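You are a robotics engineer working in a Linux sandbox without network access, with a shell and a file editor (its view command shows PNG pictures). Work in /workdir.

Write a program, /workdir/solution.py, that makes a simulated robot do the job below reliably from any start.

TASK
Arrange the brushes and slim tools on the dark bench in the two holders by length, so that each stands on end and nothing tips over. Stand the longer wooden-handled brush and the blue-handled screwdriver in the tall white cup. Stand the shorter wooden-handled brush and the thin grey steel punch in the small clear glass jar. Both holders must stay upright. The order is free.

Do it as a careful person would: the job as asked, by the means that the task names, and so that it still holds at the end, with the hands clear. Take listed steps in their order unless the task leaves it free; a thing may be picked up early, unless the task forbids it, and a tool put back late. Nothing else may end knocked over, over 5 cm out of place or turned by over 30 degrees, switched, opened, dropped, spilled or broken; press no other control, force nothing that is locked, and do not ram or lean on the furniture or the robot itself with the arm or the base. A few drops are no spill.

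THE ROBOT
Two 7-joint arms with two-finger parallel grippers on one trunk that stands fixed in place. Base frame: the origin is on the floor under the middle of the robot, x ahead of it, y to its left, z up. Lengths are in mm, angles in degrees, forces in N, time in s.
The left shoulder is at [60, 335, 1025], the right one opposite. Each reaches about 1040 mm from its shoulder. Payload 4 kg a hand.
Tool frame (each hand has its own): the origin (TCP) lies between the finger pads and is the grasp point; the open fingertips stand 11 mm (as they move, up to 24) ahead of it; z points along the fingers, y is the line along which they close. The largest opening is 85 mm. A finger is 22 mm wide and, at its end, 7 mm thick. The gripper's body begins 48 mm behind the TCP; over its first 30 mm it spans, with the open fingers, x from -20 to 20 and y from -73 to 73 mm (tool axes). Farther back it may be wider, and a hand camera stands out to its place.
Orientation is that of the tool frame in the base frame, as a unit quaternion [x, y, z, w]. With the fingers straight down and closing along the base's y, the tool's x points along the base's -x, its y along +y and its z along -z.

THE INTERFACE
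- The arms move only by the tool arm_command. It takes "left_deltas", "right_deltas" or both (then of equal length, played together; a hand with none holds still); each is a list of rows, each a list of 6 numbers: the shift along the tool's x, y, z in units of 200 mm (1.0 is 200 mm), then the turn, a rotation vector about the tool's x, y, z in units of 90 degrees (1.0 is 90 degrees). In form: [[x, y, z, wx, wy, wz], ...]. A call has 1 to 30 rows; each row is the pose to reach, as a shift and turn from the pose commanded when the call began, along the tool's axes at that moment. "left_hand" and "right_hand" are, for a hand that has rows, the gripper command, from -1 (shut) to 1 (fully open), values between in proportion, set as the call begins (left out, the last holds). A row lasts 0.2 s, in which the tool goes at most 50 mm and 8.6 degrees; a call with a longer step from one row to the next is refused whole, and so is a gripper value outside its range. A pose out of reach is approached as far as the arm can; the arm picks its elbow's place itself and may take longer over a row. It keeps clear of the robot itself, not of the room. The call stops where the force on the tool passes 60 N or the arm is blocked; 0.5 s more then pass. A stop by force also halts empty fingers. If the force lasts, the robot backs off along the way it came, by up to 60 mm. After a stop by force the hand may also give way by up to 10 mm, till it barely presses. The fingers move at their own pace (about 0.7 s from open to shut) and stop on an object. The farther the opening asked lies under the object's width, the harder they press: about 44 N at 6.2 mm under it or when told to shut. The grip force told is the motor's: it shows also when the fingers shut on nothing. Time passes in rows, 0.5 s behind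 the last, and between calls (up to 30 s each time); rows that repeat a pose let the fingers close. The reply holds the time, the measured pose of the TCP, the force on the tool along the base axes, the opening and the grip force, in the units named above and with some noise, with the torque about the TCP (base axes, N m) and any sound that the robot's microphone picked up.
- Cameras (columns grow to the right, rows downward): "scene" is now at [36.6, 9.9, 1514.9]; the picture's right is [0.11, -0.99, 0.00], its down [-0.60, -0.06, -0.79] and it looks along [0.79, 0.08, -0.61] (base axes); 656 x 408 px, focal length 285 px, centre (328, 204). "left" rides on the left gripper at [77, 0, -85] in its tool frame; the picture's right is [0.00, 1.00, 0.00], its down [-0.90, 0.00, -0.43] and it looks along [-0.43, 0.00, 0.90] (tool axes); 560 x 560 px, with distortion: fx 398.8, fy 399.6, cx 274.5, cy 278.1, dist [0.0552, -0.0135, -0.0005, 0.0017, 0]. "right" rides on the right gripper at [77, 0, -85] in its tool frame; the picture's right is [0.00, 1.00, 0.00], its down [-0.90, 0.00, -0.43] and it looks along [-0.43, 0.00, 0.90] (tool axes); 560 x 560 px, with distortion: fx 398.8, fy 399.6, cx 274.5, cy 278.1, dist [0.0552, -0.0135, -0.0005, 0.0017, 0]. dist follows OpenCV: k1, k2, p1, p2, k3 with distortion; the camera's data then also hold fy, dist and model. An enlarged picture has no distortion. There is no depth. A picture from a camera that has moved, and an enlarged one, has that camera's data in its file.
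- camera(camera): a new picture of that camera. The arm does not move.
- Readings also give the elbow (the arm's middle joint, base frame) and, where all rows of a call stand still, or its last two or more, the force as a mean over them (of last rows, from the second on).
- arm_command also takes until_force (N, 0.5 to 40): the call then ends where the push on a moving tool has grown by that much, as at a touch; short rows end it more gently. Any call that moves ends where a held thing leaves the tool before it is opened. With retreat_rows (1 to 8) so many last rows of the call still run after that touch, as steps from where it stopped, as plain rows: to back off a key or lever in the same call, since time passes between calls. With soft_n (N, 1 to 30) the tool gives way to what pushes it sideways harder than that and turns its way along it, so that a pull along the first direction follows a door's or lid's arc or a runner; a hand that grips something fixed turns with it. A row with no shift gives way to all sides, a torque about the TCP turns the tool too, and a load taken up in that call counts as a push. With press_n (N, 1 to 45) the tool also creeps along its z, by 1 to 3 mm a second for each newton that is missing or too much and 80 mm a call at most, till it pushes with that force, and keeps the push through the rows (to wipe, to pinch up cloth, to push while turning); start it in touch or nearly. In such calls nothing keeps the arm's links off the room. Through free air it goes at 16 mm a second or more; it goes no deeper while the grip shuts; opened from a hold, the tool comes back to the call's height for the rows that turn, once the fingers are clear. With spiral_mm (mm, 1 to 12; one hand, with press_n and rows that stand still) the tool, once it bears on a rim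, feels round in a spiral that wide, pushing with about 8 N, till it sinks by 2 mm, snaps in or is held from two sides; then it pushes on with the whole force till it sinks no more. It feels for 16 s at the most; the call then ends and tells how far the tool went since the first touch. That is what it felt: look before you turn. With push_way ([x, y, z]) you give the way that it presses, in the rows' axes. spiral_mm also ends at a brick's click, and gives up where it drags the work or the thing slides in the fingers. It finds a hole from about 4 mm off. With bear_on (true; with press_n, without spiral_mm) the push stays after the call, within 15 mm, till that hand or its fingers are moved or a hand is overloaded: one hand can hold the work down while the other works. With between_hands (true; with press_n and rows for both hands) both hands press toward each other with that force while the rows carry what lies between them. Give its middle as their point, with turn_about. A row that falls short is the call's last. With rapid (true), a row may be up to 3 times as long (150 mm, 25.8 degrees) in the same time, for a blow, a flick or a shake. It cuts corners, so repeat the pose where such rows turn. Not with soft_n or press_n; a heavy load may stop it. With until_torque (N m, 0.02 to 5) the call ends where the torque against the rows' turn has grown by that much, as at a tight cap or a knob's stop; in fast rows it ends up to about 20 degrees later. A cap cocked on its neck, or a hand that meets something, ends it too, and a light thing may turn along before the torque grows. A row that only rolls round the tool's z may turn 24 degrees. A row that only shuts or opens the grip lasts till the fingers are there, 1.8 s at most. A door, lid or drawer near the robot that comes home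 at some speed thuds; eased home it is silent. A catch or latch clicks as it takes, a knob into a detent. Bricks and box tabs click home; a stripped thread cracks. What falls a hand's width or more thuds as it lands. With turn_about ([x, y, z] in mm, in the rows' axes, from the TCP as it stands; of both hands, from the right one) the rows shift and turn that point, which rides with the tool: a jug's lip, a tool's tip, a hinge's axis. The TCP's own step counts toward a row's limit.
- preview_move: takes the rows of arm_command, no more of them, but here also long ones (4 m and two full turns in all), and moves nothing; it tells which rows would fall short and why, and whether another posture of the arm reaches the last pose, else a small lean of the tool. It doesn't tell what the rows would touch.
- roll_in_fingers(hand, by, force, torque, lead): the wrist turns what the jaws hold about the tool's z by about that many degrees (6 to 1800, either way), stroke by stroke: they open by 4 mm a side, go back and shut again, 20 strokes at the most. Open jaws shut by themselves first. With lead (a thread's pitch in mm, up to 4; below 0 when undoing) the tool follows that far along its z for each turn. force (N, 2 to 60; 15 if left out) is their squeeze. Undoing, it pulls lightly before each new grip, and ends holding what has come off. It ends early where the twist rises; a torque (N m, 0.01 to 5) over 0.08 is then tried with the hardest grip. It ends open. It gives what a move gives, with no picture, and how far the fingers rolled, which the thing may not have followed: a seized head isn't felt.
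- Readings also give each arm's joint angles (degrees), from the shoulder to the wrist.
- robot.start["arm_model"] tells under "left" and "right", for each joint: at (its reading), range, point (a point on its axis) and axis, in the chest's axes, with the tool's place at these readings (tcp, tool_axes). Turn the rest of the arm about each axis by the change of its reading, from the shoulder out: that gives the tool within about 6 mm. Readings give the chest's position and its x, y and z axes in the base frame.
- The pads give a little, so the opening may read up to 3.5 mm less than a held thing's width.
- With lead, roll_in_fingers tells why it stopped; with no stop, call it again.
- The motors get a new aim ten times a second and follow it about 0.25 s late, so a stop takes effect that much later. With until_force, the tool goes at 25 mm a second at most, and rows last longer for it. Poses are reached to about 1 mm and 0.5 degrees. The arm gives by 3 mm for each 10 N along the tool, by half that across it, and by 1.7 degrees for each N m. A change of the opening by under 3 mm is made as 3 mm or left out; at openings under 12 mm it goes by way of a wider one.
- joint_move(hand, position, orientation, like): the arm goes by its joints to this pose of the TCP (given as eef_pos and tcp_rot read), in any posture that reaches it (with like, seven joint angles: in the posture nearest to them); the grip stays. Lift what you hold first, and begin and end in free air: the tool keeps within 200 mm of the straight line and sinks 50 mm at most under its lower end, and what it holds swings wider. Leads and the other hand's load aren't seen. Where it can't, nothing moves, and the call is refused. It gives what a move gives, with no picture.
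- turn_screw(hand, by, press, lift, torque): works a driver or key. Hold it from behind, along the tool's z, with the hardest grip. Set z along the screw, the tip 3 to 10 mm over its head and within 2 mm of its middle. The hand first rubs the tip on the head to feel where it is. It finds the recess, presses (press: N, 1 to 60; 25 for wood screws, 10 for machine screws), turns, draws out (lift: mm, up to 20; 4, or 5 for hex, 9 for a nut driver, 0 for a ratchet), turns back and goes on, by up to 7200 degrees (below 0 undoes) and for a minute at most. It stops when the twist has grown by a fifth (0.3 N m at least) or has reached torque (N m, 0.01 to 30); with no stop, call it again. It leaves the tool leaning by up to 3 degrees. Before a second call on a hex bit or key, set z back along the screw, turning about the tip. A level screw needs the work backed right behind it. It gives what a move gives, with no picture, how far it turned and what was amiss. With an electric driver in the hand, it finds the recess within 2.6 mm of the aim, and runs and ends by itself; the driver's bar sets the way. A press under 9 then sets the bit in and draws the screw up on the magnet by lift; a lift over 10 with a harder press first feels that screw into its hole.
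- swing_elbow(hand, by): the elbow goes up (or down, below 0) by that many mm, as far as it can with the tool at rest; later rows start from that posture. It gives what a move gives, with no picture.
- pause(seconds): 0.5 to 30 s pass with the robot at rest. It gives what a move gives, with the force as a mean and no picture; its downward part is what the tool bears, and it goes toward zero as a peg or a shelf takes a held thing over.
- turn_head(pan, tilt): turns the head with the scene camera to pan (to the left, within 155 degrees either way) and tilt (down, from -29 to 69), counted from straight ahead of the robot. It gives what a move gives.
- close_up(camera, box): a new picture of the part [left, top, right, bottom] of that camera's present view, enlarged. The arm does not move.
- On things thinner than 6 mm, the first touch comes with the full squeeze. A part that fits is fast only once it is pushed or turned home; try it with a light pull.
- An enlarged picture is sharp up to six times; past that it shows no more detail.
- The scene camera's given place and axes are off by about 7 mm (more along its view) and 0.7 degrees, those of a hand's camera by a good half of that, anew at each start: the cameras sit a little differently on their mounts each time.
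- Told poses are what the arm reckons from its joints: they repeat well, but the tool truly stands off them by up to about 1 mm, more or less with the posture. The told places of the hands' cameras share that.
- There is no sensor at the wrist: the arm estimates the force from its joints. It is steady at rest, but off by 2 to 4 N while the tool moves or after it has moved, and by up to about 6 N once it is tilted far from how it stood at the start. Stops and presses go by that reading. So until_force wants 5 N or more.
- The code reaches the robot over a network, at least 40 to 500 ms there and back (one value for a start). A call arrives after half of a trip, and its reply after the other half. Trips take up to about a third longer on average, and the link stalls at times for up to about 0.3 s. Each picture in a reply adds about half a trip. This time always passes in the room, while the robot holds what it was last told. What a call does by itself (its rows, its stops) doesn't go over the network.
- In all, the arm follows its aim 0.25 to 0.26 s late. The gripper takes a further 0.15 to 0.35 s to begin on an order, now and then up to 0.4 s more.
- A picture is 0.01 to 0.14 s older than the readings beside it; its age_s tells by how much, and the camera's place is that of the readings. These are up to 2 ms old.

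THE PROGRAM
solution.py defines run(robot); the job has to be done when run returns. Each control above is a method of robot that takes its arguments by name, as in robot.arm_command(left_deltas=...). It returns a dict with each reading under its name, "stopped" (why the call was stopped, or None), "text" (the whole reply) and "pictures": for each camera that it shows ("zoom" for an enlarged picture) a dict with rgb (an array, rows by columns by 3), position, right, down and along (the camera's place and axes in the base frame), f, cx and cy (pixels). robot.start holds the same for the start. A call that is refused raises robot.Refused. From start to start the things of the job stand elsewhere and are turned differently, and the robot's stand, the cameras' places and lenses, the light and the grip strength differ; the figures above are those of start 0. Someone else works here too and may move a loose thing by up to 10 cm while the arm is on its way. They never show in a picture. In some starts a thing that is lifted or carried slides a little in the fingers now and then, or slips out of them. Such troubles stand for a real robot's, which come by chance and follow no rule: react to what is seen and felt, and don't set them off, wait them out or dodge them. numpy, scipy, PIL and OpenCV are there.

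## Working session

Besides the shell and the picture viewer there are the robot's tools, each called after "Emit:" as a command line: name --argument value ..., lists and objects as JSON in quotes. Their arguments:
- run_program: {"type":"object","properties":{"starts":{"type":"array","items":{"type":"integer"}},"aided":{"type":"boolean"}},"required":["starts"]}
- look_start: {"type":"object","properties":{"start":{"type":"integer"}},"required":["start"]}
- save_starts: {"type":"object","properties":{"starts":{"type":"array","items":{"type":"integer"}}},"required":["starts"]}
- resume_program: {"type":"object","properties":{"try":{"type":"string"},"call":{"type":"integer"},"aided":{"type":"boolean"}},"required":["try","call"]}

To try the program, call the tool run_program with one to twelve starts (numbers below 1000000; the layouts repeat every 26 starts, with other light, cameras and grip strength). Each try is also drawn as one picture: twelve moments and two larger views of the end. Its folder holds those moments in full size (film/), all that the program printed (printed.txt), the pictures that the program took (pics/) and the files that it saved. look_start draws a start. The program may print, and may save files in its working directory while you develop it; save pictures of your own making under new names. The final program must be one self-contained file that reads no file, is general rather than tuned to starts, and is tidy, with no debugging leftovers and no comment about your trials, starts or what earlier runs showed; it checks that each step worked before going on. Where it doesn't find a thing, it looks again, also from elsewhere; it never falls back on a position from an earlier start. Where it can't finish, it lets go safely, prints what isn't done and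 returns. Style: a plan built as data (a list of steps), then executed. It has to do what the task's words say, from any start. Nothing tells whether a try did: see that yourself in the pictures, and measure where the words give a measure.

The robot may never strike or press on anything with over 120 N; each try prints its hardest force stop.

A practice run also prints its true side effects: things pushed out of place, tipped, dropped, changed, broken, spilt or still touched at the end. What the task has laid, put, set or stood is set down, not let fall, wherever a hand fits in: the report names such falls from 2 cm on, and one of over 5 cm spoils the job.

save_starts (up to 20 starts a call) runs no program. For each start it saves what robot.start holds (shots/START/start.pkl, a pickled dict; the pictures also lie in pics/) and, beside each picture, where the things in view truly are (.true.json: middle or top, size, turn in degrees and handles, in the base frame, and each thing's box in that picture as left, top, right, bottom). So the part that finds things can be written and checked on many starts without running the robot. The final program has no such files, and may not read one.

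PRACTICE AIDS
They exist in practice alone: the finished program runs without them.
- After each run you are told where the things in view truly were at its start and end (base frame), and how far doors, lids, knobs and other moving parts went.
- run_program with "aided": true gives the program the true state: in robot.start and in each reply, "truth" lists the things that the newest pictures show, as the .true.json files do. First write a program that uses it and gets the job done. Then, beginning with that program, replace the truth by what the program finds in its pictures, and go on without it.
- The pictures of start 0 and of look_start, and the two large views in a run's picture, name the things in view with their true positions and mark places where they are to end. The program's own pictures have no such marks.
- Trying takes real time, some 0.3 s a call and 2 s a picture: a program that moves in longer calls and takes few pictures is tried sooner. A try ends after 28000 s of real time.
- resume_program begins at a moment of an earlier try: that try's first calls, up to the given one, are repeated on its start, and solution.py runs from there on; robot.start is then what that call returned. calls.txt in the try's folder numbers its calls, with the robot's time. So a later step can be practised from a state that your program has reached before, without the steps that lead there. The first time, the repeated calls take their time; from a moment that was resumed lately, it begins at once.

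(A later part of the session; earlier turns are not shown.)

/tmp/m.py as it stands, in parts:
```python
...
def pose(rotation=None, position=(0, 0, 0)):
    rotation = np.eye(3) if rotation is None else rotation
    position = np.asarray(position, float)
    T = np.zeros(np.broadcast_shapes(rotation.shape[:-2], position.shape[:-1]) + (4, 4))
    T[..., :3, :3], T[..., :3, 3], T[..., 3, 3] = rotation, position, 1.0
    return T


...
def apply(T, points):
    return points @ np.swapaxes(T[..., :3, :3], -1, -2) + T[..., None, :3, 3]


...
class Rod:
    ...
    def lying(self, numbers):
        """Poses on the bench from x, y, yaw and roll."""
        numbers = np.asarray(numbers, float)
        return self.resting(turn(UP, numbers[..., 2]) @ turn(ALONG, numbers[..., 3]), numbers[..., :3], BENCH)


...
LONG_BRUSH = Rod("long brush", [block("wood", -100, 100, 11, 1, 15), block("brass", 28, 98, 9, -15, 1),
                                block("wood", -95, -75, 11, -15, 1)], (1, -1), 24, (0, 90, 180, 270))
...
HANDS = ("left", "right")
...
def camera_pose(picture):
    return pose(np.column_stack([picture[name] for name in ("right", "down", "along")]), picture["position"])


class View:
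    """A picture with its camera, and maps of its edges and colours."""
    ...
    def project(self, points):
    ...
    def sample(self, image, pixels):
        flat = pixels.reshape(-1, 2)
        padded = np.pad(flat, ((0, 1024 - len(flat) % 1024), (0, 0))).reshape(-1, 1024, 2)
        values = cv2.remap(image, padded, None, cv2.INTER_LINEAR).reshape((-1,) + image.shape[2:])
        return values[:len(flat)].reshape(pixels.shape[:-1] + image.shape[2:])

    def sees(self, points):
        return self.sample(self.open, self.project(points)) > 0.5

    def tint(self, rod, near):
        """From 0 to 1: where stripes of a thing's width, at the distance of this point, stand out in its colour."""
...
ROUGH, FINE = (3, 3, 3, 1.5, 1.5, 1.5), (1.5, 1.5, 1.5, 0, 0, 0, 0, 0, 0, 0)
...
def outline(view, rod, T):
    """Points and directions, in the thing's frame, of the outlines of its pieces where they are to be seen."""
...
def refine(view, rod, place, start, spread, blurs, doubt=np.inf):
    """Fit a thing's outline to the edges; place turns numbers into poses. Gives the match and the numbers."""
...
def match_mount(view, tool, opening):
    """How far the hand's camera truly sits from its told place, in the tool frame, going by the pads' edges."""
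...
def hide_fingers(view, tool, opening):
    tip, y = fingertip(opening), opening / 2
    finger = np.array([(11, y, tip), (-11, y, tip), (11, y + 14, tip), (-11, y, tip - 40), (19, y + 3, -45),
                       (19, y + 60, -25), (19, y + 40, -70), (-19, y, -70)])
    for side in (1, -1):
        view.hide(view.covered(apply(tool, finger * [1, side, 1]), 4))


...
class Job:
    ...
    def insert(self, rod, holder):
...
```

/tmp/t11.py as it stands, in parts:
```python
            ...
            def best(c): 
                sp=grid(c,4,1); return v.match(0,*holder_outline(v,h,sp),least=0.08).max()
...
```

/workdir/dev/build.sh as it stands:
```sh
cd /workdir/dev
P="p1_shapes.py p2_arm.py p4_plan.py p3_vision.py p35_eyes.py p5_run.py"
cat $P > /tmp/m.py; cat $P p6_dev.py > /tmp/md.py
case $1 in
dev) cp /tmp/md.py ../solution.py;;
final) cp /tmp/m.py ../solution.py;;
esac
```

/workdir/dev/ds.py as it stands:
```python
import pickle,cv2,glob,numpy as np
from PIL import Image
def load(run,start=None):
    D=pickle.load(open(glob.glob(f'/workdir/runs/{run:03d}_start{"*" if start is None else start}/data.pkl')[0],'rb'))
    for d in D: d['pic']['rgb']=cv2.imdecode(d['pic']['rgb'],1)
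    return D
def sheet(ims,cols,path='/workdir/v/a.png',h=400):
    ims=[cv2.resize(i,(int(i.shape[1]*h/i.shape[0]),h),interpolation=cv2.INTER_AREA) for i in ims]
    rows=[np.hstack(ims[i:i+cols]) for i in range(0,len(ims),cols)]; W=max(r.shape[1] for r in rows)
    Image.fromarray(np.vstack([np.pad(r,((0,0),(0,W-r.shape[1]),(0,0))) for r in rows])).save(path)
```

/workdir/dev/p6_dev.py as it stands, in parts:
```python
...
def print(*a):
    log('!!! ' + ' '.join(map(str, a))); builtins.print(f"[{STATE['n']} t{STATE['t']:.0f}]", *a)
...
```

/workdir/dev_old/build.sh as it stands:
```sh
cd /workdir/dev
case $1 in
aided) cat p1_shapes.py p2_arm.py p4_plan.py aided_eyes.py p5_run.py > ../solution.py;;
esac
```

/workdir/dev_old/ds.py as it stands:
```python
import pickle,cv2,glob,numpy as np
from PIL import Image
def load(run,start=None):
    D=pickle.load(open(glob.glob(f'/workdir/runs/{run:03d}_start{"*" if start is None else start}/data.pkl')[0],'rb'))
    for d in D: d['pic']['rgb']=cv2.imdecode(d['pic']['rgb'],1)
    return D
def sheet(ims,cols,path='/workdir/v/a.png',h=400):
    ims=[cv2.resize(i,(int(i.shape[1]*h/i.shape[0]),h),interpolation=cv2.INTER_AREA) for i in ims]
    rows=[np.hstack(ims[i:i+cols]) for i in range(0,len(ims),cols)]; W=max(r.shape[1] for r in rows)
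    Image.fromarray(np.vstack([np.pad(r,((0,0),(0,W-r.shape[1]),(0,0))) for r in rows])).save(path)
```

```bash
cd /workdir/dev; cat mock.py mock2.py sheet.py why.py
```

```text
"""Kinematic mock of robot and eyes: tests planner + job logic offline."""
import sys,json,time,pickle,io,contextlib; sys.path.insert(0,'/tmp')
import m
from m import *
NAMES={'paste brush':'short brush','brass brush':'long brush','pin punch':'punch','screwdriver':'screwdriver','catch jar':'jar','condensate cup':'cup'}
def truth_of(s):
    P={}
    for c in ['scene','left','right']:
        for t in json.load(open(f'/workdir/shots/{s}/pics/000_{c}.true.json'))['things']:
            n=NAMES[t['name']]
            P[n]=pose(None,[*t['centre'][:2],BENCH]) if n in HOLDERS else RODS[n].lying([*t['centre'][:2],t['yaw'],0])
    return P
class Robot:
    class Refused(Exception): pass
    def __init__(s,start,P):
        s.start=start; s.P=P; s.q={h:np.array(start[h+'_joint angles'],float) for h in HANDS}; s.w={h:85. for h in HANDS}; s.t=0; s.job=None; s.held={}; s.worst=(99,'')
        s.aim={h:forward(h,s.q[h])[0] for h in HANDS}
    def reply(s,stopped=None):
        r={'stopped':stopped}
        for h in HANDS:
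            T=s.aim[h]; r[h+'_eef_pos']=T[:3,3]; r[h+'_tcp_rot']=Rotation.from_matrix(T[:3,:3]).as_quat(); r[h+'_joint angles']=s.q[h]; r[h+'_width']=s.w[h]
        return r
    def ik(s,h,T,like):
        q,st,e,w=postures(h,T); d=np.where(np.isfinite(st)&(World().room(*link_beads(h,e,w))>0),np.abs(q-like).sum(-1),np.inf)
        return q[np.argmin(d)] if np.isfinite(d.min()) else None
    def joint_move(s,hand,position,orientation,like):
        s.aim[hand]=pose(Rotation.from_quat(orientation).as_matrix(),position); s.t+=1.5+np.abs(np.array(like)-s.q[hand]).max()/25; s.q[hand]=np.array(like); return s.reply()
    def arm_command(s,until_force=None,**k):
        h='left' if 'left_deltas' in k else 'right'; arm=s.job.arms[h]; T0=s.aim[h]; s.t+=1+.2*len(k[h+'_deltas'])
        if h+'_hand' in k:
            s.w[h]=(k[h+'_hand']+1)*42.5
            if s.w[h]==0: s.w[h]=s.pending.width; s.held[h]=s.pending; del s.P[s.pending.rod.name]
            elif h in s.held:
                L=s.held.pop(h); s.P[L.rod.name]=s.job.world.places[L.rod.name]
        for r in k[h+'_deltas']:
            T=T0@pose(Rotation.from_rotvec(np.array(r[3:])*90,degrees=True).as_matrix(),np.array(r[:3])*200)
            q=s.ik(h,T,s.q[h])
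            if q is None or np.abs(q-s.q[h]).max()>60: print('   MOCK unreachable',h,T[:3,3].round(),None if q is None else (q-s.q[h]).round()); return s.reply()
            s.aim[h],s.q[h]=T,q
            if until_force:
                if arm.load:
                    X=apply(T@arm.load.grip,arm.load.rod.corners); low=X[:,2].min()-(4.3 if np.ptp(X[:,2])>60 else 0)
                else: b=finger_beads(s.w[h]); low=(apply(T,b[:,:3])[:,2]-b[:,3]).min()
                if low<BENCH-.5: return s.reply('touch')
        return s.reply()
class MockEyes:
    def __init__(s,robot,world,arms): s.r,s.world=robot,world; world.bench=robot.bench; s.rng=np.random.default_rng(0)
    def survey(s,wanted):
        for n,T in s.r.P.items():
            if n not in s.world.places or THINGS[n] is wanted: s.world.put(n,shifted(T,lifted(s.rng.normal(0,7,2))),VAGUE)
        return True
    def through(s,arm,follow=True): s.r.t+=1
    def may_be_there(s,v,h): return True
    def look(s,arm,wanted,anywhere=False):
        C=np.linalg.inv(arm.pose@CAMERA_IN_TOOL); found=False; s.r.t+=4
        for n,T in s.r.P.items():
            if n in s.world.inside: continue
            p=apply(C@T,THINGS[n].corners); vis=(np.abs(p[:,:2]).max(1)<.68*p[:,2]).mean()
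            if (vis>.85 and np.linalg.norm(p.mean(0))<560) or (THINGS[n] is wanted and vis>.4):
                s.world.put(n,T,SHARP)
                if THINGS[n] is wanted:
                    found=True
                    for c in s.world.contents(n): s.world.doubt[c]=SHARP
        return found
m.Eyes=MockEyes
def go(start,P,bench):
    r=Robot(start,dict(P)); r.bench=bench; job=r.job=Job(r); ev=[]; t0=time.time()
    g0=Arm.grasp
    def grasp(a,load): r.pending=load; g0(a,load)
    for a in job.arms.values(): a.grasp=lambda l,a=a: grasp(a,l)
    tk=job.take
    def take(g): ev.append(f"{g.load.rod.name[:5]}:{g.style.hand[0]}{g.style.foot:+d}/{g.style.tilt}/{g.style.skew:.0f}{'M' if g.style.middle else ''} c{g.cost:.1f}"); tk(g)
    job.take=take
    wi=job.way_in
    def way_in(a,h):
        w=wi(a,h); job.slack=w.slack; return w
    job.way_in=way_in
    ins=job.insert
    def insert(rod,h): ins(rod,h); ev[-1]+=f' s{job.slack:.0f}'
    job.insert=insert
    job.execute(); job.report(); print('   ',' | '.join(ev),f'sim {r.t:.0f}s cpu {time.time()-t0:.0f}s',flush=True)
def random_layout(bench,rng):
    """Things anywhere on the left 950 mm of the bench."""
    ax=bench.axes[1]*np.sign(bench.axes[1][1]); corner=bench.middle+ax*bench.half[1]
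    while True:
        w=World()
        for n,(a,b) in {'cup':(250,800),'jar':(80,620),'long brush':(450,1000),'screwdriver':(220,820),'short brush':(100,480),'punch':(70,330)}.items():
            for _ in range(200):
                xy=corner-ax*rng.uniform(a,b)+bench.axes[0]*rng.uniform(-250,230 if n in HOLDERS or n=='long brush' else 130)
                T=pose(None,[*xy,BENCH]) if n in HOLDERS else RODS[n].lying([*xy,rng.uniform(0,360),0])
                pts=apply(T,THINGS[n].corners if n in HOLDERS else RODS[n].skin)
                if bench.inset(pts).min()>15 and w.clearance(pts,0)>30 and min(np.linalg.norm(xy-s[:2]) for s in SHOULDER.values())<940 and not any(np.linalg.norm(xy-w.places[h][:2,3])<70 for h in HOLDERS if h in w.places): w.places[n]=T; break
        if len(w.places)==6: return w.places
if __name__=='__main__':
    for a in map(int,sys.argv[1:]):
        s=a%13; start=pickle.load(open(f'/workdir/shots/{s}/start.pkl','rb')); bench=Bench(View(start['pictures']['scene']))
        P=truth_of(s)
        if a>=13 or len(P)<6:
            R=random_layout(bench,np.random.default_rng(a))
            if a<13: print('incomplete truth',set(R)-set(P))
            P=R if a>=13 else {**R,**P}
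        # the start picture has the arms and other things in it: rebuild the bare map
        pts=bench.CORNER+bench.CELL*np.moveaxis(np.indices(bench.CELLS),0,-1); bench.bare=np.minimum(bench.inset(pts),World(P).clearance(lifted(pts,BENCH+10)[...,None,:],0))
        print('---',a); go(start,P,bench)
"""Real layouts with one thing moved by 50-100 mm (even N) or one rod dropped between its place and its holder (odd N)."""
import sys; sys.path.insert(0,'/workdir/dev')
from mock import *
import glob,re,os
FULL={0:dict(jar=(962,172,0)),8:dict(jar=(754,-92,0))}
def layout(s):
    P=truth_of(s)
    f=sorted(glob.glob(f'/workdir/runs/*_start{s}/replies.pkl'))
    if len(P)<6 and f:
        for c,k,r in pickle.load(open(f[-1],'rb')):
            if not isinstance(r,str):
                for t in r.get('truth',[]):
                    n=NAMES.get(t['name'])
                    if n and n not in P: P[n]=pose(None,[*t['centre'][:2],BENCH]) if n in HOLDERS else RODS[n].lying([*t['centre'][:2],t['yaw'],0])
    assert len(P)==6
    return P
def case(a,count=13):
    s=(a//2)%count; start=pickle.load(open(f'/workdir/shots/{s}/start.pkl','rb')); bench=Bench(View(start['pictures']['scene']))
    P=layout(s); rng=np.random.default_rng(a)
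    while True:
        n=rng.choice(list(THINGS if a%2==0 else RODS)); T=P[n]
        if a%2==0: N=shifted(T,rng.uniform(50,100)*heading(rng.uniform(0,360)))
        else:
            h=next(h for r,h in TASKS if r.name==n); xy=T[:2,3]+rng.uniform(0,1)*(P[h.name][:2,3]-T[:2,3])+rng.normal(0,50,2)
            N=RODS[n].lying([*xy,rng.uniform(0,360),rng.choice(RODS[n].rolls)])
        pts=apply(N,THINGS[n].corners if n in HOLDERS else RODS[n].skin); w=World(P).without(n)
        if bench.inset(pts).min()>5 and w.clearance(pts,0)>(15 if a%2==0 else 3) and not any(np.linalg.norm(N[:2,3]-w.places[h][:2,3])<(72 if n in HOLDERS else HOLDERS[h].radius) for h in HOLDERS if h in w.places): break
    P[n]=N; note=f'layout {s} {n} -> {N[:2,3].round()} yaw {bearing(N[:3,0]):.0f} gap {w.clearance(pts,0):.0f}'
    pts=bench.CORNER+bench.CELL*np.moveaxis(np.indices(bench.CELLS),0,-1); bench.bare=np.minimum(bench.inset(pts),World(P).clearance(lifted(pts,BENCH+10)[...,None,:],0))
    return start,P,bench,note
if __name__=='__main__':
    for a in map(int,sys.argv[1:]):
        start,P,bench,note=case(a); print('---',a,note); go(start,P,bench)
import pickle,sys,cv2,numpy as np; sys.path.insert(0,'/workdir/dev')
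from ds import sheet
R=pickle.load(open(f'/workdir/runs/{sys.argv[1]}/replies.pkl','rb'))
ims=[]
for i in map(int,sys.argv[2:]):
    im=cv2.imdecode(list(R[i][2]['pictures'].values())[0]['rgb'],1).copy(); cv2.putText(im,str(i),(8,30),0,1,(255,255,0),2); ims.append(im)
sheet(ims,3 if len(ims)>4 else 2,h=500 if len(ims)>4 else 560)
import sys; sys.path.insert(0,'/workdir/dev')
from mock import *
def setup(a):
    s=a%13; start=pickle.load(open(f'/workdir/shots/{s}/start.pkl','rb')); bench=Bench(View(start['pictures']['scene']))
    P=random_layout(bench,np.random.default_rng(a))
    pts=bench.CORNER+bench.CELL*np.moveaxis(np.indices(bench.CELLS),0,-1); bench.bare=np.minimum(bench.inset(pts),World(P).clearance(lifted(pts,BENCH+10)[...,None,:],0))
    return World(P,{n:SHARP for n in P},{},bench)
if __name__=='__main__':
  for a,rod,holder in ((29,PUNCH,JAR),(30,PUNCH,JAR),(54,PUNCH,JAR),(42,LONG_BRUSH,CUP),(31,LONG_BRUSH,CUP),(53,SHORT_BRUSH,JAR),(69,SHORT_BRUSH,JAR),(22,LONG_BRUSH,CUP)):
    w=setup(a); L=w.places[rod.name]
    print('---',a,rod.name,{n:(T[:2,3].round().tolist(),round(float(bearing(T[:3,0])))) for n,T in w.places.items()})
    costs=insertion_costs(rod,L,holder,w)
    styles=[Style(*v,True) for v in itertools.product(HANDS,(1,-1),(0,15,30,43),(0,15,-15,30,-30,45,-45))]
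    g=[s for s in styles if plan_grip(rod,L,s,w)]; g2=[s for s in styles if plan_grip(rod,L,s,World({rod.name:L},bench=w.bench))]
    print('   insertion styles',len(costs),'relay grips',len(g),'alone',len(g2),'d',[round(np.linalg.norm((L[:3,3]-s)[:2])) for s in SHOULDER.values()],'holder d',[round(np.linalg.norm((w.places[holder.name][:3,3]-s)[:2])) for s in SHOULDER.values()])
```

```bash
cd /workdir; python dev/sheet.py 017_start26 114 117 122 73; cp v/a.png v/b.png; python dev/sheet.py 017_start34 67 70 77 80 86 89 2>&1 | tail -1; grep -n "camera" runs/017_start34/trace.txt | head -40 | tr '\n' ' '
```

```text
IndexError: list index out of range
12:9 --- camera {'camera': 'scene'} 13:10 --- close_up {'camera': 'scene', 'box': [73, 121, 313, 271]} 14:11 --- close_up {'camera': 'scene', 'box': [73, 143, 313, 293]} 15:12 --- close_up {'camera': 'scene', 'box': [313, 121, 553, 271]} 16:13 --- close_up {'camera': 'scene', 'box': [313, 143, 553, 293]} 17:14 --- close_up {'camera': 'scene', 'box': [416, 121, 656, 271]} 18:15 --- close_up {'camera': 'scene', 'box': [416, 143, 656, 293]} 30:19 --- camera {'camera': 'right'} 47:28 --- camera {'camera': 'left'} 52:31 --- camera {'camera': 'left'} 59:37 --- camera {'camera': 'left'} 73:42 --- camera {'camera': 'left'} 89:49 --- camera {'camera': 'right'} 100:50 --- camera {'camera': 'right'} 107:52 --- camera {'camera': 'right'} 112:54 --- camera {'camera': 'right'} 116:57 --- camera {'camera': 'right'} 123:63 --- camera {'camera': 'right'} 136:67 --- camera {'camera': 'right'} 141:69 --- camera {'camera': 'right'} 145:72 --- camera {'camera': 'right'} 148:74 --- camera {'camera': 'right'} 151:76 --- camera {'camera': 'right'} 166:84 --- camera {'camera': 'right'} 171:86 --- camera {'camera': 'right'} 175:89 --- camera {'camera':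 'right'} 191:93 --- camera {'camera': 'right'} 203:94 --- camera {'camera': 'right'} 215:95 --- camera {'camera': 'right'} 223:97 --- camera {'camera': 'right'} 228:99 --- camera {'camera': 'right'} 232:102 --- camera {'camera': 'right'} 243:106 --- camera {'camera': 'right'} 248:108 --- camera {'camera': 'right'} 252:111 --- camera {'camera': 'right'} 259:117 --- camera {'camera': 'right'} 266:121 --- camera {'camera': 'right'} 275:125 --- camera {'camera': 'right'} 279:127 --- camera {'camera': 'right'} 284:130 --- camera {'camera': 'right'} 
```

```bash
cd /workdir; grep -v " joint \| arm_c " runs/017_start34/trace.txt | cut -c1-200 | sed -n 1,230p
```

```text
      mount q0.64 [3.6 2.9 4.2]
      mount q0.73 [2.  1.9 4. ]
== survey 
9 --- camera {'camera': 'scene'}
10 --- close_up {'camera': 'scene', 'box': [73, 121, 313, 271]}
11 --- close_up {'camera': 'scene', 'box': [73, 143, 313, 293]}
12 --- close_up {'camera': 'scene', 'box': [313, 121, 553, 271]}
13 --- close_up {'camera': 'scene', 'box': [313, 143, 553, 293]}
14 --- close_up {'camera': 'scene', 'box': [416, 121, 656, 271]}
15 --- close_up {'camera': 'scene', 'box': [416, 143, 656, 293]}
      cup q0.44 [631.5, -64.4, 860.0] ERR[6.5, -10.4] 1.4s
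      jar q0.26 [763.9, -104.1, 860.0] ERR[9.9, -12.1] 1.4s
      long brush q0.61 [881.9, -431.7, 875.0] yaw-145 el0 up1.0 ERR[14.9, -17.7, 0.0] dyaw-0.5 tilt0 0.9s
      short brush q0.65 [680.7, 101.9, 872.0] yaw-130 el0 up1.0 ERR[3.7, -10.1, 0.0] dyaw-0.0 tilt0 0.7s
      screwdriver q0.62 [640.0, -309.7, 872.1] yaw27 el0 up1.0 ERR[6.0, -13.7, 0.1] dyaw-0.1 tilt0 1.0s
      punch q0.56 [769.2, 212.2, 865.2] yaw-106 el0 up1.0 ERR[4.2, -11.8, 0.2] dyaw1.3 tilt0 0.5s
== locate cup
== search cup
19 --- camera {'camera': 'right'}
      cup q0.81 [625.1, -54.7, 860.0] ERR[0.1, -0.7] 0.6s
      jar q0.46 [753.1, -93.2, 860.0] ERR[-0.9, -1.2] 1.9s
      short brush q0.59 [676.8, 110.3, 872.0] yaw-130 el0 up1.0 ERR[-0.2, -1.7, 0.0] dyaw-0.4 tilt0 1.0s
      screwdriver q0.57 [632.4, -297.2, 872.1] yaw27 el0 up1.0 ERR[-1.6, -1.2, 0.1] dyaw-0.4 tilt0 0.9s
== locate jar
== locate short brush
== fetch short brush jar
== take Style(hand='left', foot=-1, tilt=10, skew=12, middle=False) cost 4.0
28 --- camera {'camera': 'left'}
      cup q0.27 [624.0, -55.4, 860.0] ERR[-1.0, -1.4] 0.6s
      short brush q0.71 [677.0, 113.1, 872.0] yaw-130 el0 up1.0 ERR[-0.0, 1.1, 0.0] dyaw-0.1 tilt0 1.0s
31 --- camera {'camera': 'left'}
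      short brush q0.73 [677.4, 113.2, 872.0] yaw-130 el0 up1.0 ERR[0.4, 1.2, 0.0] dyaw0.0 tilt0 0.8s
37 --- camera {'camera': 'left'}
      held short brush q0.79 [669.0, 119.7, 1002.3] yaw-118 el-1 up1.0 ERR[1.0, 0.7, 1.3] dyaw0.4 tilt0 foot moved [0.5, -1.4, -1.4] 0.3s
== insert short brush jar
      insertion (np.float64(1.77), np.float64(12.6)) 0.1s
!!! insert 'short brush' 'jar': the short brush slipped out of the fingers
== withdraw 
== locate cup
== locate jar
== locate short brush
== search short brush
42 --- camera {'camera': 'left'}
      cup q0.19 [625.8, -55.4, 860.0] ERR[1.8, -0.4] 0.5s
      short brush q0.71 [749.2, -26.2, 868.0] yaw-148 el0 up-0.0 ERR[1.2, -1.2, 1.0] dyaw0.6 tilt90 1.2s
      punch q0.53 [766.3, 224.5, 865.2] yaw-107 el0 up1.0 ERR[1.3, 0.5, 0.2] dyaw0.2 tilt0 0.8s
== fetch short brush jar
!!! fetch 'short brush' 'jar': no grip on the short brush serves to stand it in the jar
== withdraw 
== locate cup
== locate jar
== search jar
49 --- camera {'camera': 'right'}
      cup q0.62 [624.6, -55.0, 860.0] ERR[0.6, -0.0] 0.6s
      jar q0.61 [753.8, -92.1, 860.0] ERR[-0.2, -0.1] 0.5s
      short brush q0.62 [746.8, -26.0, 868.0] yaw-149 el0 up-0.0 ERR[-1.2, -1.0, 1.0] dyaw0.3 tilt90 0.7s
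== locate short brush
== fetch short brush jar
!!! fetch 'short brush' 'jar': no grip on the short brush serves to stand it in the jar
== withdraw 
== locate cup
== locate jar
== search jar
50 --- camera {'camera': 'right'}
      cup q0.64 [624.9, -54.7, 860.0] ERR[0.9, 0.3] 0.7s
      jar q0.63 [753.8, -92.4, 860.0] ERR[-0.2, -0.4] 0.6s
      short brush q0.62 [747.0, -26.4, 868.0] yaw-149 el0 up0.0 ERR[-1.0, -1.4, 1.0] dyaw0.0 tilt90 0.9s
== locate long brush
== search long brush
52 --- camera {'camera': 'right'}
      long brush q0.84 [867.4, -414.9, 875.0] yaw-145 el0 up1.0 ERR[0.4, -0.9, 0.0] dyaw0.1 tilt0 1.3s
== fetch long brush cup
== take Style(hand='right', foot=-1, tilt=35, skew=0, middle=False) cost 0.3
54 --- camera {'camera': 'right'}
      long brush q0.84 [867.4, -414.7, 875.0] yaw-145 el0 up1.0 ERR[0.4, -0.7, 0.0] dyaw0.0 tilt0 1.0s
57 --- camera {'camera': 'right'}
      long brush q0.85 [867.7, -414.4, 875.0] yaw-145 el0 up1.0 ERR[0.7, -0.4, 0.0] dyaw0.0 tilt0 1.3s
63 --- camera {'camera': 'right'}
      held long brush q0.81 [868.1, -414.8, 1005.9] yaw-145 el-1 up1.0 ERR[1.1, 0.2, 0.9] dyaw0.1 tilt0 foot moved [1.0, -0.1, -1.9] 0.3s
== insert long brush cup
      insertion (np.float64(0.86), np.float64(24.8)) 0.1s
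!!! insert 'long brush' 'cup': the long brush slipped out of the fingers
== withdraw 
== locate cup
== locate jar
== locate long brush
== search long brush
67 --- camera {'camera': 'right'}
      long brush q0.51 [870.2, -336.5, 875.0] yaw-150 el0 up-1.0 1.3s
== fetch long brush cup
== take Style(hand='right', foot=-1, tilt=43, skew=0, middle=False) cost 0.7
69 --- camera {'camera': 'right'}
      long brush q0.63 [865.9, -339.3, 875.0] yaw-150 el0 up1.0 1.0s
72 --- camera {'camera': 'right'}
      long brush q0.55 [876.4, -334.8, 875.0] yaw-149 el0 up1.0 1.5s
74 --- camera {'camera': 'right'}
      long brush q0.49 [870.9, -336.2, 875.0] yaw-150 el0 up-1.0 1.2s
76 --- camera {'camera': 'right'}
      long brush q0.49 [870.8, -336.6, 875.0] yaw-150 el0 up-1.0 1.4s
!!! fetch 'long brush' 'cup': the long brush slipped out of the fingers
== withdraw 
== locate cup
== locate jar
== locate long brush
== search long brush
84 --- camera {'camera': 'right'}
      long brush q0.53 [840.5, -331.5, 871.0] yaw-154 el0 up-0.0 ERR[0.5, -0.5, 0.0] dyaw-0.0 tilt90 1.3s
== fetch long brush cup
== take Style(hand='right', foot=-1, tilt=27, skew=0, middle=False) cost 0.7
86 --- camera {'camera': 'right'}
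      long brush q0.53 [839.8, -332.2, 871.0] yaw-154 el0 up0.0 ERR[-0.2, -1.2, 0.0] dyaw0.4 tilt90 1.2s
89 --- camera {'camera': 'right'}
      long brush q0.47 [843.0, -330.0, 871.0] yaw-154 el0 up0.0 ERR[3.0, 1.0, 0.0] dyaw-0.2 tilt90 1.4s
!!! fetch 'long brush' 'cup': the long brush is not where it was
== withdraw 
== locate cup
== locate jar
== locate short brush
== fetch short brush jar
!!! fetch 'short brush' 'jar': no grip on the short brush serves to stand it in the jar
== withdraw 
== locate cup
== locate jar
== search jar
93 --- camera {'camera': 'right'}
      cup q0.44 [625.1, -54.8, 860.0] ERR[1.1, 0.2] 0.7s
      jar q0.62 [754.2, -92.5, 860.0] ERR[0.2, -0.5] 0.7s
      short brush q0.62 [747.7, -26.6, 868.0] yaw-149 el0 up0.0 ERR[-0.3, -1.6, 1.0] dyaw0.1 tilt90 0.9s
      screwdriver q0.67 [632.5, -297.2, 872.1] yaw27 el0 up1.0 ERR[-1.5, -1.2, 0.1] dyaw-0.4 tilt0 1.0s
== locate short brush
== fetch short brush jar
!!! fetch 'short brush' 'jar': no grip on the short brush serves to stand it in the jar
== withdraw 
== locate cup
== locate jar
== search jar
94 --- camera {'camera': 'right'}
      cup q0.44 [625.2, -54.8, 860.0] ERR[1.2, 0.2] 0.5s
      jar q0.61 [754.2, -92.5, 860.0] ERR[0.2, -0.5] 0.6s
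      short brush q0.62 [747.7, -26.6, 868.0] yaw-149 el0 up-0.0 ERR[-0.3, -1.6, 1.0] dyaw0.1 tilt90 0.7s
      screwdriver q0.66 [632.6, -297.2, 872.1] yaw27 el0 up1.0 ERR[-1.4, -1.2, 0.1] dyaw-0.4 tilt0 0.8s
== locate short brush
== fetch short brush jar
!!! fetch 'short brush' 'jar': no grip on the short brush serves to stand it in the jar
== withdraw 
== locate cup
== locate jar
== search jar
95 --- camera {'camera': 'right'}
      cup q0.45 [625.1, -54.8, 860.0] ERR[1.1, 0.2] 0.6s
      jar q0.61 [754.1, -92.5, 860.0] ERR[0.1, -0.5] 0.5s
      short brush q0.62 [747.7, -26.5, 868.0] yaw-149 el0 up0.0 ERR[-0.3, -1.5, 1.0] dyaw0.1 tilt90 0.7s
      screwdriver q0.66 [632.6, -297.2, 872.1] yaw27 el0 up1.0 ERR[-1.4, -1.2, 0.1] dyaw-0.5 tilt0 0.8s
== locate long brush
== search long brush
97 --- camera {'camera': 'right'}
      long brush q0.50 [840.2, -332.1, 871.0] yaw-154 el0 up-0.0 ERR[0.2, -1.1, 0.0] dyaw0.5 tilt90 1.3s
== fetch long brush cup
== take Style(hand='right', foot=-1, tilt=35, skew=0, middle=False) cost 0.9
99 --- camera {'camera': 'right'}
      long brush q0.53 [840.2, -332.5, 871.0] yaw-154 el0 up-0.0 ERR[0.2, -1.5, 0.0] dyaw0.5 tilt90 1.0s
102 --- camera {'camera': 'right'}
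      long brush q0.42 [843.9, -331.5, 871.0] yaw-154 el0 up-0.0 ERR[3.9, -0.5, 0.0] dyaw-0.1 tilt90 1.8s
!!! fetch 'long brush' 'cup': the long brush is not where it was
== withdraw 
== locate cup
== locate jar
== locate long brush
== search long brush
106 --- camera {'camera': 'right'}
      long brush q0.50 [840.1, -332.1, 871.0] yaw-154 el0 up0.0 ERR[0.1, -1.1, 0.0] dyaw0.5 tilt90 1.4s
== fetch long brush cup
== take Style(hand='right', foot=-1, tilt=18, skew=0, middle=False) cost 1.2
108 --- camera {'camera': 'right'}
      long brush q0.51 [843.1, -330.5, 871.0] yaw-154 el0 up0.0 ERR[3.1, 0.5, 0.0] dyaw0.4 tilt90 1.1s
111 --- camera {'camera': 'right'}
      long brush q0.49 [843.4, -329.8, 871.0] yaw-154 el0 up0.0 ERR[3.4, 1.2, 0.0] dyaw-0.2 tilt90 1.6s
117 --- camera {'camera': 'right'}
      held long brush q0.55 [843.3, -331.8, 988.2] yaw-154 el7 up-0.0 ERR[3.3, -0.8, -11.8] dyaw0.1 tilt90 foot moved [-9.7, 1.4, 22.9] 0.5s
== insert long brush cup
      insertion (np.float64(0.86), np.float64(24.8)) 0.1s
121 --- camera {'camera': 'right'}
      held long brush q0.58 [652.7, -156.3, 1074.7] yaw85 el47 up-0.3 ERR[2.7, 5.7, -11.3] dyaw3.4 tilt105 foot moved [-0.2, 0.1, 0.7] 0.6s
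      cup q0.71 [624.7, -54.6, 860.0] ERR[0.7, 0.4] 0.5s
      jar q0.38 [754.3, -91.4, 860.0] ERR[0.3, 0.6] 0.6s
      short brush q0.17 [749.6, -24.5, 872.0] yaw-154 el0 up1.0 ERR[1.6, 0.5, 5.0] dyaw-5.3 tilt90 0.7s
      insertion (np.float64(0.63), np.float64(24.8)) 0.1s
125 --- camera {'camera': 'right'}
      held long brush q0.49 [616.0, -92.4, 1125.4] yaw-103 el85 up0.0 ERR[1.0, 13.6, -1.6] dyaw179.0 tilt90 foot moved [-7.0, 1.0, 12.0] 0.5s
      insertion (np.float64(0.21), np.float64(24.8)) 0.1s
127 --- camera {'camera': 'right'}
      held long brush q0.56 [614.1, -97.5, 1124.8] yaw-115 el89 up-0.0 ERR[1.1, 14.5, -2.2] dyaw166.2 tilt90 foot moved [-0.9, 0.2, 1.6] 0.5s
      may_be_there True
130 --- camera {'camera': 'right'}
      may_be_there True
== confirm cup
== locate cup
== search cup
140 --- camera {'camera': 'right'}
      cup q0.74 [627.3, -55.4, 860.0] ERR[0.3, -0.4] 0.5s
      standing long brush q0.44 [639.6, -68.2, 962.2] yaw29 el76 up0.2 ERR[-0.4, -0.2, 0.2] dyaw0.9 tilt79 1.5s
      jar q0.44 [753.4, -93.2, 860.0] ERR[-0.6, -1.2] 0.7s
      short brush q0.83 [738.6, -24.3, 872.0] yaw-149 el0 up1.0 ERR[-9.4, 0.7, 5.0] dyaw-0.1 tilt90 0.8s
      screwdriver q0.41 [631.7, -295.8, 872.1] yaw29 el0 up1.0 ERR[-2.3, 0.2, 0.1] dyaw1.9 tilt0 0.8s
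== locate screwdriver
== search screwdriver
143 --- camera {'camera': 'right'}
      screwdriver q0.69 [634.1, -297.0, 872.1] yaw27 el0 up1.0 ERR[0.1, -1.0, 0.1] dyaw-0.4 tilt0 1.1s
== fetch screwdriver cup
== take Style(hand='right', foot=1, tilt=35, skew=0, middle=False) cost 0.7
147 --- camera {'camera': 'right'}
      screwdriver q0.76 [634.3, -296.8, 872.1] yaw27 el0 up1.0 ERR[0.3, -0.8, 0.1] dyaw-0.3 tilt0 0.9s
150 --- camera {'camera': 'right'}
      screwdriver q0.68 [634.6, -296.4, 872.1] yaw27 el0 up1.0 ERR[0.6, -0.4, 0.1] dyaw0.3 tilt0 1.2s
156 --- camera {'camera': 'right'}
      held screwdriver q0.75 [634.4, -296.6, 1001.4] yaw27 el-1 up1.0 ERR[1.4, -0.6, 0.4] dyaw-0.8 tilt0 foot moved [-1.2, 0.6, 1.3] 0.5s
== insert screwdriver cup
      insertion (np.float64(1.09), np.float64(7.7)) 0.1s
158 --- camera {'camera': 'right'}
      held screwdriver q0.79 [667.4, -109.6, 1103.8] yaw75 el22 up0.9 ERR[1.4, -0.6, -0.2] dyaw-0.3 tilt28 foot moved [-0.2, -0.9, 0.3] 0.7s
      cup q0.62 [628.0, -55.2, 860.0] ERR[1.0, -0.2] 0.6s
      jar q0.18 [754.4, -93.3, 860.0] ERR[0.4, -1.3] 0.6s
      punch q0.62 [766.6, 219.7, 865.2] yaw-107 el0 up1.0 ERR[1.6, -4.3, 0.2] dyaw-0.0 tilt0 0.4s
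      insertion (np.float64(1.05), np.float64(7.6)) 0.1s
161 --- camera {'camera': 'right'}
      held screwdriver q0.73 [583.4, -78.5, 1114.7] yaw39 el-90 up-0.0 ERR[0.4, 0.5, -0.3] dyaw171.0 tilt89 foot moved [-0.2, 0.1, 0.3] 0.6s
      may_be_there True
164 --- camera {'camera': 'right'}
      may_be_there True
== confirm cup
```

```bash
cd /workdir; python dev/sheet.py 017_start34 67 72 74 76 84 89 99 111 117; sed -n 134,160p runs/017_start34/trace.txt | cut -c1-260
```

```text
65 t171.5 joint r [810.4, -347.4, 983.8] q[-1, 52, 1, 39, -1, 70, 1] dq1 w0.0 F[-1.5, -0.6, 1.0] 
66 t173.8 arm_c r [810.3, -347.4, 984.0] q[-1, 52, 1, 39, -1, 69, 1] rows3 w85.2 F[-1.5, -0.7, 1.1] 
67 --- camera {'camera': 'right'}
      long brush q0.51 [870.2, -336.5, 875.0] yaw-150 el0 up-1.0 1.3s
== fetch long brush cup
== take Style(hand='right', foot=-1, tilt=43, skew=0, middle=False) cost 0.7
68 t181.8 joint r [793.9, -380.7, 1017.9] q[-16, 41, -1, 68, -41, 47, 68] dq1 w85.2 F[0.4, -1.2, 1.9] 
69 --- camera {'camera': 'right'}
      long brush q0.63 [865.9, -339.3, 875.0] yaw-150 el0 up1.0 1.0s
70 t186.2 arm_c r [794.0, -380.7, 1017.8] q[-16, 41, -1, 68, -41, 47, 68] rows3 w40.8 F[0.4, -1.3, 2.0] 
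71 t188.1 arm_c r [789.0, -383.5, 928.3] q[-19, 46, -6, 76, -47, 36, 80] rows5 w40.8 F[1.9, -1.1, 0.7] 
72 --- camera {'camera': 'right'}
      long brush q0.55 [876.4, -334.8, 875.0] yaw-149 el0 up1.0 1.5s
73 t191.8 arm_c r [800.5, -379.3, 927.8] q[-18, 47, -5, 73, -46, 38, 78] rows2 w40.8 F[1.8, -0.2, 1.4] 
74 --- camera {'camera': 'right'}
      long brush q0.49 [870.9, -336.2, 875.0] yaw-150 el0 up-1.0 1.2s
75 t195.0 arm_c r [794.7, -380.0, 928.7] q[-19, 46, -5, 74, -47, 37, 79] rows2 w40.8 F[2.5, -0.5, 0.8] 
76 --- camera {'camera': 'right'}
      long brush q0.49 [870.8, -336.6, 875.0] yaw-150 el0 up-1.0 1.4s
77 t199.7 arm_c r [794.5, -381.4, 894.2] q[-20, 49, -8, 76, -48, 33, 83] rows8 w40.8 F[2.0, -1.6, 3.1] 
78 t201.4 arm_c r [793.8, -380.8, 887.7] q[-20, 50, -8, 76, -49, 32, 84] rows4 w40.8 F[1.2, -0.8, 4.8] 
79 t203.4 arm_c r [794.0, -380.9, 888.2] q[-20, 50, -8, 76, -49, 32, 84] rows3 w21.9 F[1.0, -1.1, 4.8] 
80 t205.3 arm_c r [794.0, -380.5, 928.7] q[-19, 46, -6, 74, -46, 36, 78] rows5 w21.9 F[1.8, -1.1, 0.5] 
81 t207.1 arm_c r [794.5, -380.5, 1018.6] q[-17, 41, -1, 67, -41, 47, 68] rows5 w0.0 F[0.1, -2.3, 1.1] ['stopped in row 5 (right hand): the held thing left the tool; the commanded pose is now the measured one']
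!!! fetch 'long brush' 'cup': the long brush slipped out of the fingers
== withdraw 
== locate cup
```

View /workdir/v/a.png

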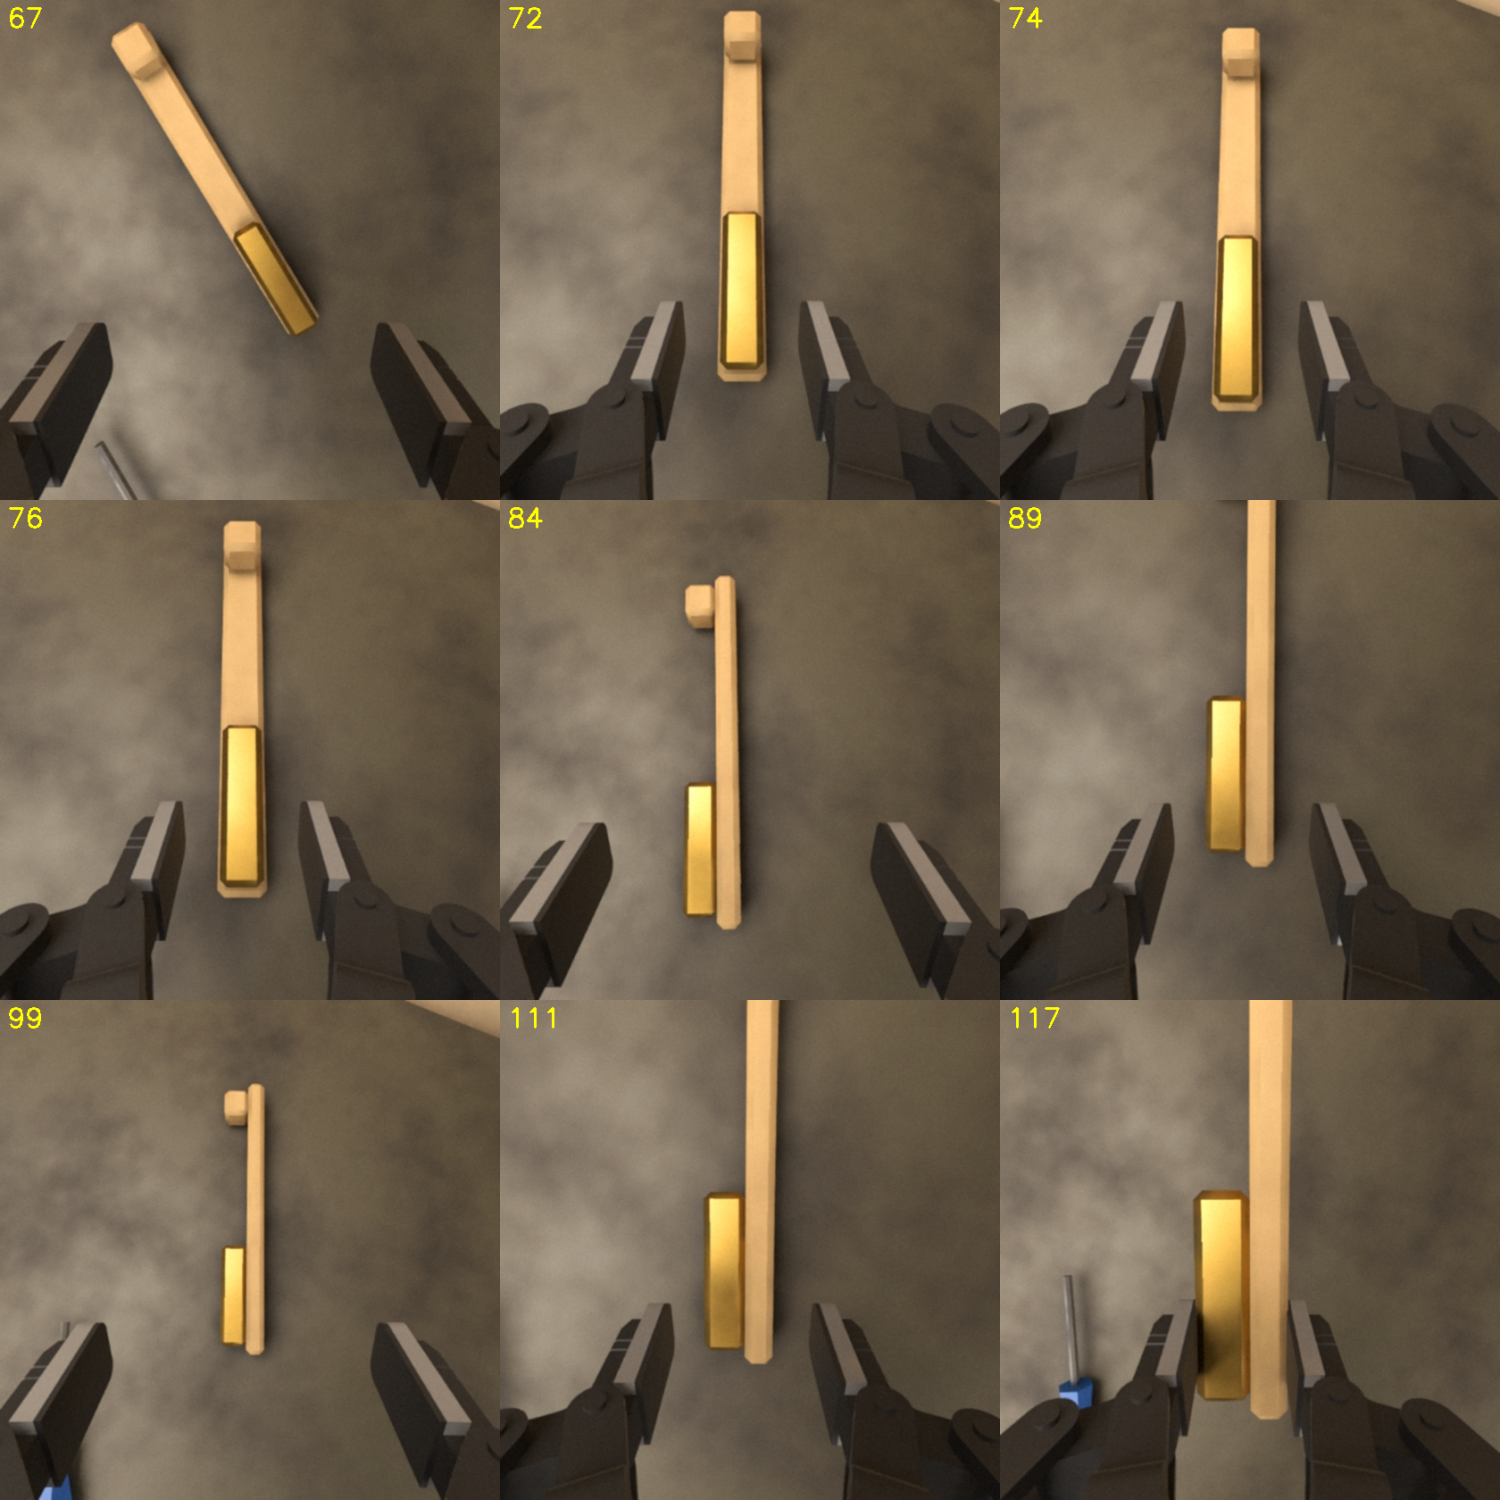

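```bash
cd /workdir/dev; sh build.sh none; cat ds.py | head -40; cat > rp.py <<'EOF'
"""Replay helper: views from a dev run's replies.pkl"""
import sys,pickle; sys.path.insert(0,'/tmp'); sys.path.insert(0,'/workdir/dev')
from m import *
NAMES={'paste brush':'short brush','brass brush':'long brush','pin punch':'punch','screwdriver':'screwdriver','catch jar':'jar','condensate cup':'cup'}
class Run:
    def __init__(s,name):
        s.R=pickle.load(open(f'/workdir/runs/{name}/replies.pkl','rb')); s.tic={}; s.mount={}
        st=s.R[0][2]
        for h in HANDS:
            p=s.pic(0,h); T=pose(Rotation.from_quat(st[h+'_tcp_rot']).as_matrix(),st[h+'_eef_pos'])
            s.tic[h]=np.linalg.inv(camera_pose(p))@T; s.mount[h]=match_mount(View(p),T,st[h+'_width'])[1]
    def pic(s,i,cam=None):
        P=s.R[i][2]['pictures']; p=P[cam] if cam else list(P.values())[0]
        return dict(p,rgb=cv2.imdecode(p['rgb'],1))
    def last(s,i,key):
        while isinstance(s.R[i][2],str) or key not in s.R[i][2]: i-=1
        return s.R[i][2][key]
    def view(s,i):
        h=s.R[i][1]['camera']; p=s.pic(i); tool=camera_pose(p)@s.tic[h]
        v=View(p,tool[:3,:3]@s.mount[h]); hide_fingers(v,tool,s.last(i,h+'_width')); v.rgb=p['rgb']; v.tool=tool
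        return v
    def truth(s,i): return {NAMES[t['name']]:t for t in s.R[i][2].get('truth',[]) if t['name'] in NAMES}
def draw(v,rod,T,im=None,colour=(255,0,0),k=2):
    im=cv2.resize(v.rgb,None,fx=k,fy=k,interpolation=cv2.INTER_CUBIC) if im is None else im
    pts,d=outline(v,rod,T)
    for x,y in (v.project(apply(T,pts))+.5)*k-.5: cv2.circle(im,(int(round(x)),int(round(y))),2,colour,-1)
    return im
EOF
cat > /tmp/t1.py <<'EOF'
import sys; sys.path.insert(0,'/workdir/dev')
from rp import *
from ds import sheet
r=Run('017_start34'); ims=[]
for i,n in ((67,[870.5,-336.5,-150,180]),(72,[870.5,-336.5,-150,180]),(84,[840,-331,-154,90]),(89,[840,-331,-154,90]),(99,[840,-331,-154,90]),(111,[840,-331,-154,90])):
    v=r.view(i); rod=LONG_BRUSH; best=None
    for roll in rod.rolls:
        q,num=refine(v,rod,rod.lying,np.array(n[:3]+[roll],float),np.array([2,2,1,1e-3]),ROUGH+FINE)
        T=rod.lying(num); tint=v.tint(rod,T[:3,3]); px=v.project(apply(T,rod.stations))
        painted=v.sample(tint,px)@rod.paint/max(v.sample(v.open,px)@rod.paint.clip(0),.55)
        print(i,roll,'match %.2f painted %.2f'%(q,painted),num.round(1), 'seen',v.sees(apply(T,rod.corners)).mean().round(2))
        if not best or q>best[0]: best=q,T
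    ims.append(draw(v,rod,best[1]))
sheet(ims,3,h=700)
EOF
OMP_NUM_THREADS=1 python /tmp/t1.py
```

```text
import pickle,cv2,glob,numpy as np
from PIL import Image
def load(run,start=None):
    D=pickle.load(open(glob.glob(f'/workdir/runs/{run:03d}_start{"*" if start is None else start}/data.pkl')[0],'rb'))
    for d in D: d['pic']['rgb']=cv2.imdecode(d['pic']['rgb'],1)
    return D
def sheet(ims,cols,path='/workdir/v/a.png',h=400):
    ims=[cv2.resize(i,(int(i.shape[1]*h/i.shape[0]),h),interpolation=cv2.INTER_AREA) for i in ims]
    rows=[np.hstack(ims[i:i+cols]) for i in range(0,len(ims),cols)]; W=max(r.shape[1] for r in rows)
    Image.fromarray(np.vstack([np.pad(r,((0,0),(0,W-r.shape[1]),(0,0))) for r in rows])).save(path)
67 0 match 0.44 painted 0.86 [ 865.6 -338.9 -149.9   -0. ] seen 1.0
67 90 match 0.31 painted 0.08 [ 868.4 -328.  -150.4   90. ] seen 1.0
67 180 match 0.55 painted 0.77 [ 870.2 -336.5 -149.9  180. ] seen 1.0
67 270 match 0.36 painted 0.13 [ 875.9 -341.5 -149.4  270. ] seen 1.0
72 0 match 0.55 painted 0.85 [ 876.4 -334.8 -149.5    0. ] seen 0.94
72 90 match 0.31 painted 0.06 [ 872.1 -326.3 -150.3   90. ] seen 0.99
72 180 match 0.60 painted 0.59 [ 873.8 -334.6 -150.   180. ] seen 1.0
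72 270 match 0.30 painted 0.13 [ 880.9 -338.  -148.3  270. ] seen 0.99
84 0 match 0.30 painted 0.64 [ 835.8 -335.4 -155.8    0. ] seen 1.0
84 90 match 0.34 painted 0.43 [ 845.5 -329.4 -153.9   90. ] seen 1.0
84 180 match 0.22 painted 0.51 [ 841.2 -329.1 -155.9  180. ] seen 1.0
84 270 match 0.57 painted 0.78 [ 840.4 -331.6 -154.1  270. ] seen 1.0
89 0 match 0.44 painted 0.77 [ 843.9 -333.3 -154.1   -0. ] seen 0.5
89 90 match 0.41 painted 0.45 [ 839.5 -335.7 -154.1   90. ] seen 0.5
89 180 match 0.36 painted 0.41 [ 837.6 -323.2 -154.1  180. ] seen 0.5
89 270 match 0.47 painted 0.84 [ 843.6 -330.7 -154.8  270. ] seen 0.5
99 0 match 0.37 painted 0.82 [ 843.  -334.6 -154.    -0. ] seen 1.0
99 90 match 0.38 painted 0.46 [ 844.7 -329.9 -153.9   90. ] seen 1.0
99 180 match 0.28 painted 0.42 [ 837.8 -325.2 -152.8  180. ] seen 1.0
99 270 match 0.55 painted 0.80 [ 840.  -332.3 -153.8  270. ] seen 1.0
111 0 match 0.45 painted 0.75 [ 845.5 -332.5 -154.     0. ] seen 0.5
111 90 match 0.41 painted 0.48 [ 839.7 -335.6 -154.1   90. ] seen 0.5
111 180 match 0.31 painted 0.41 [ 840.8 -325.6 -154.   180. ] seen 0.5
111 270 match 0.49 painted 0.80 [ 843.9 -330.8 -155.   270. ] seen 0.5
```

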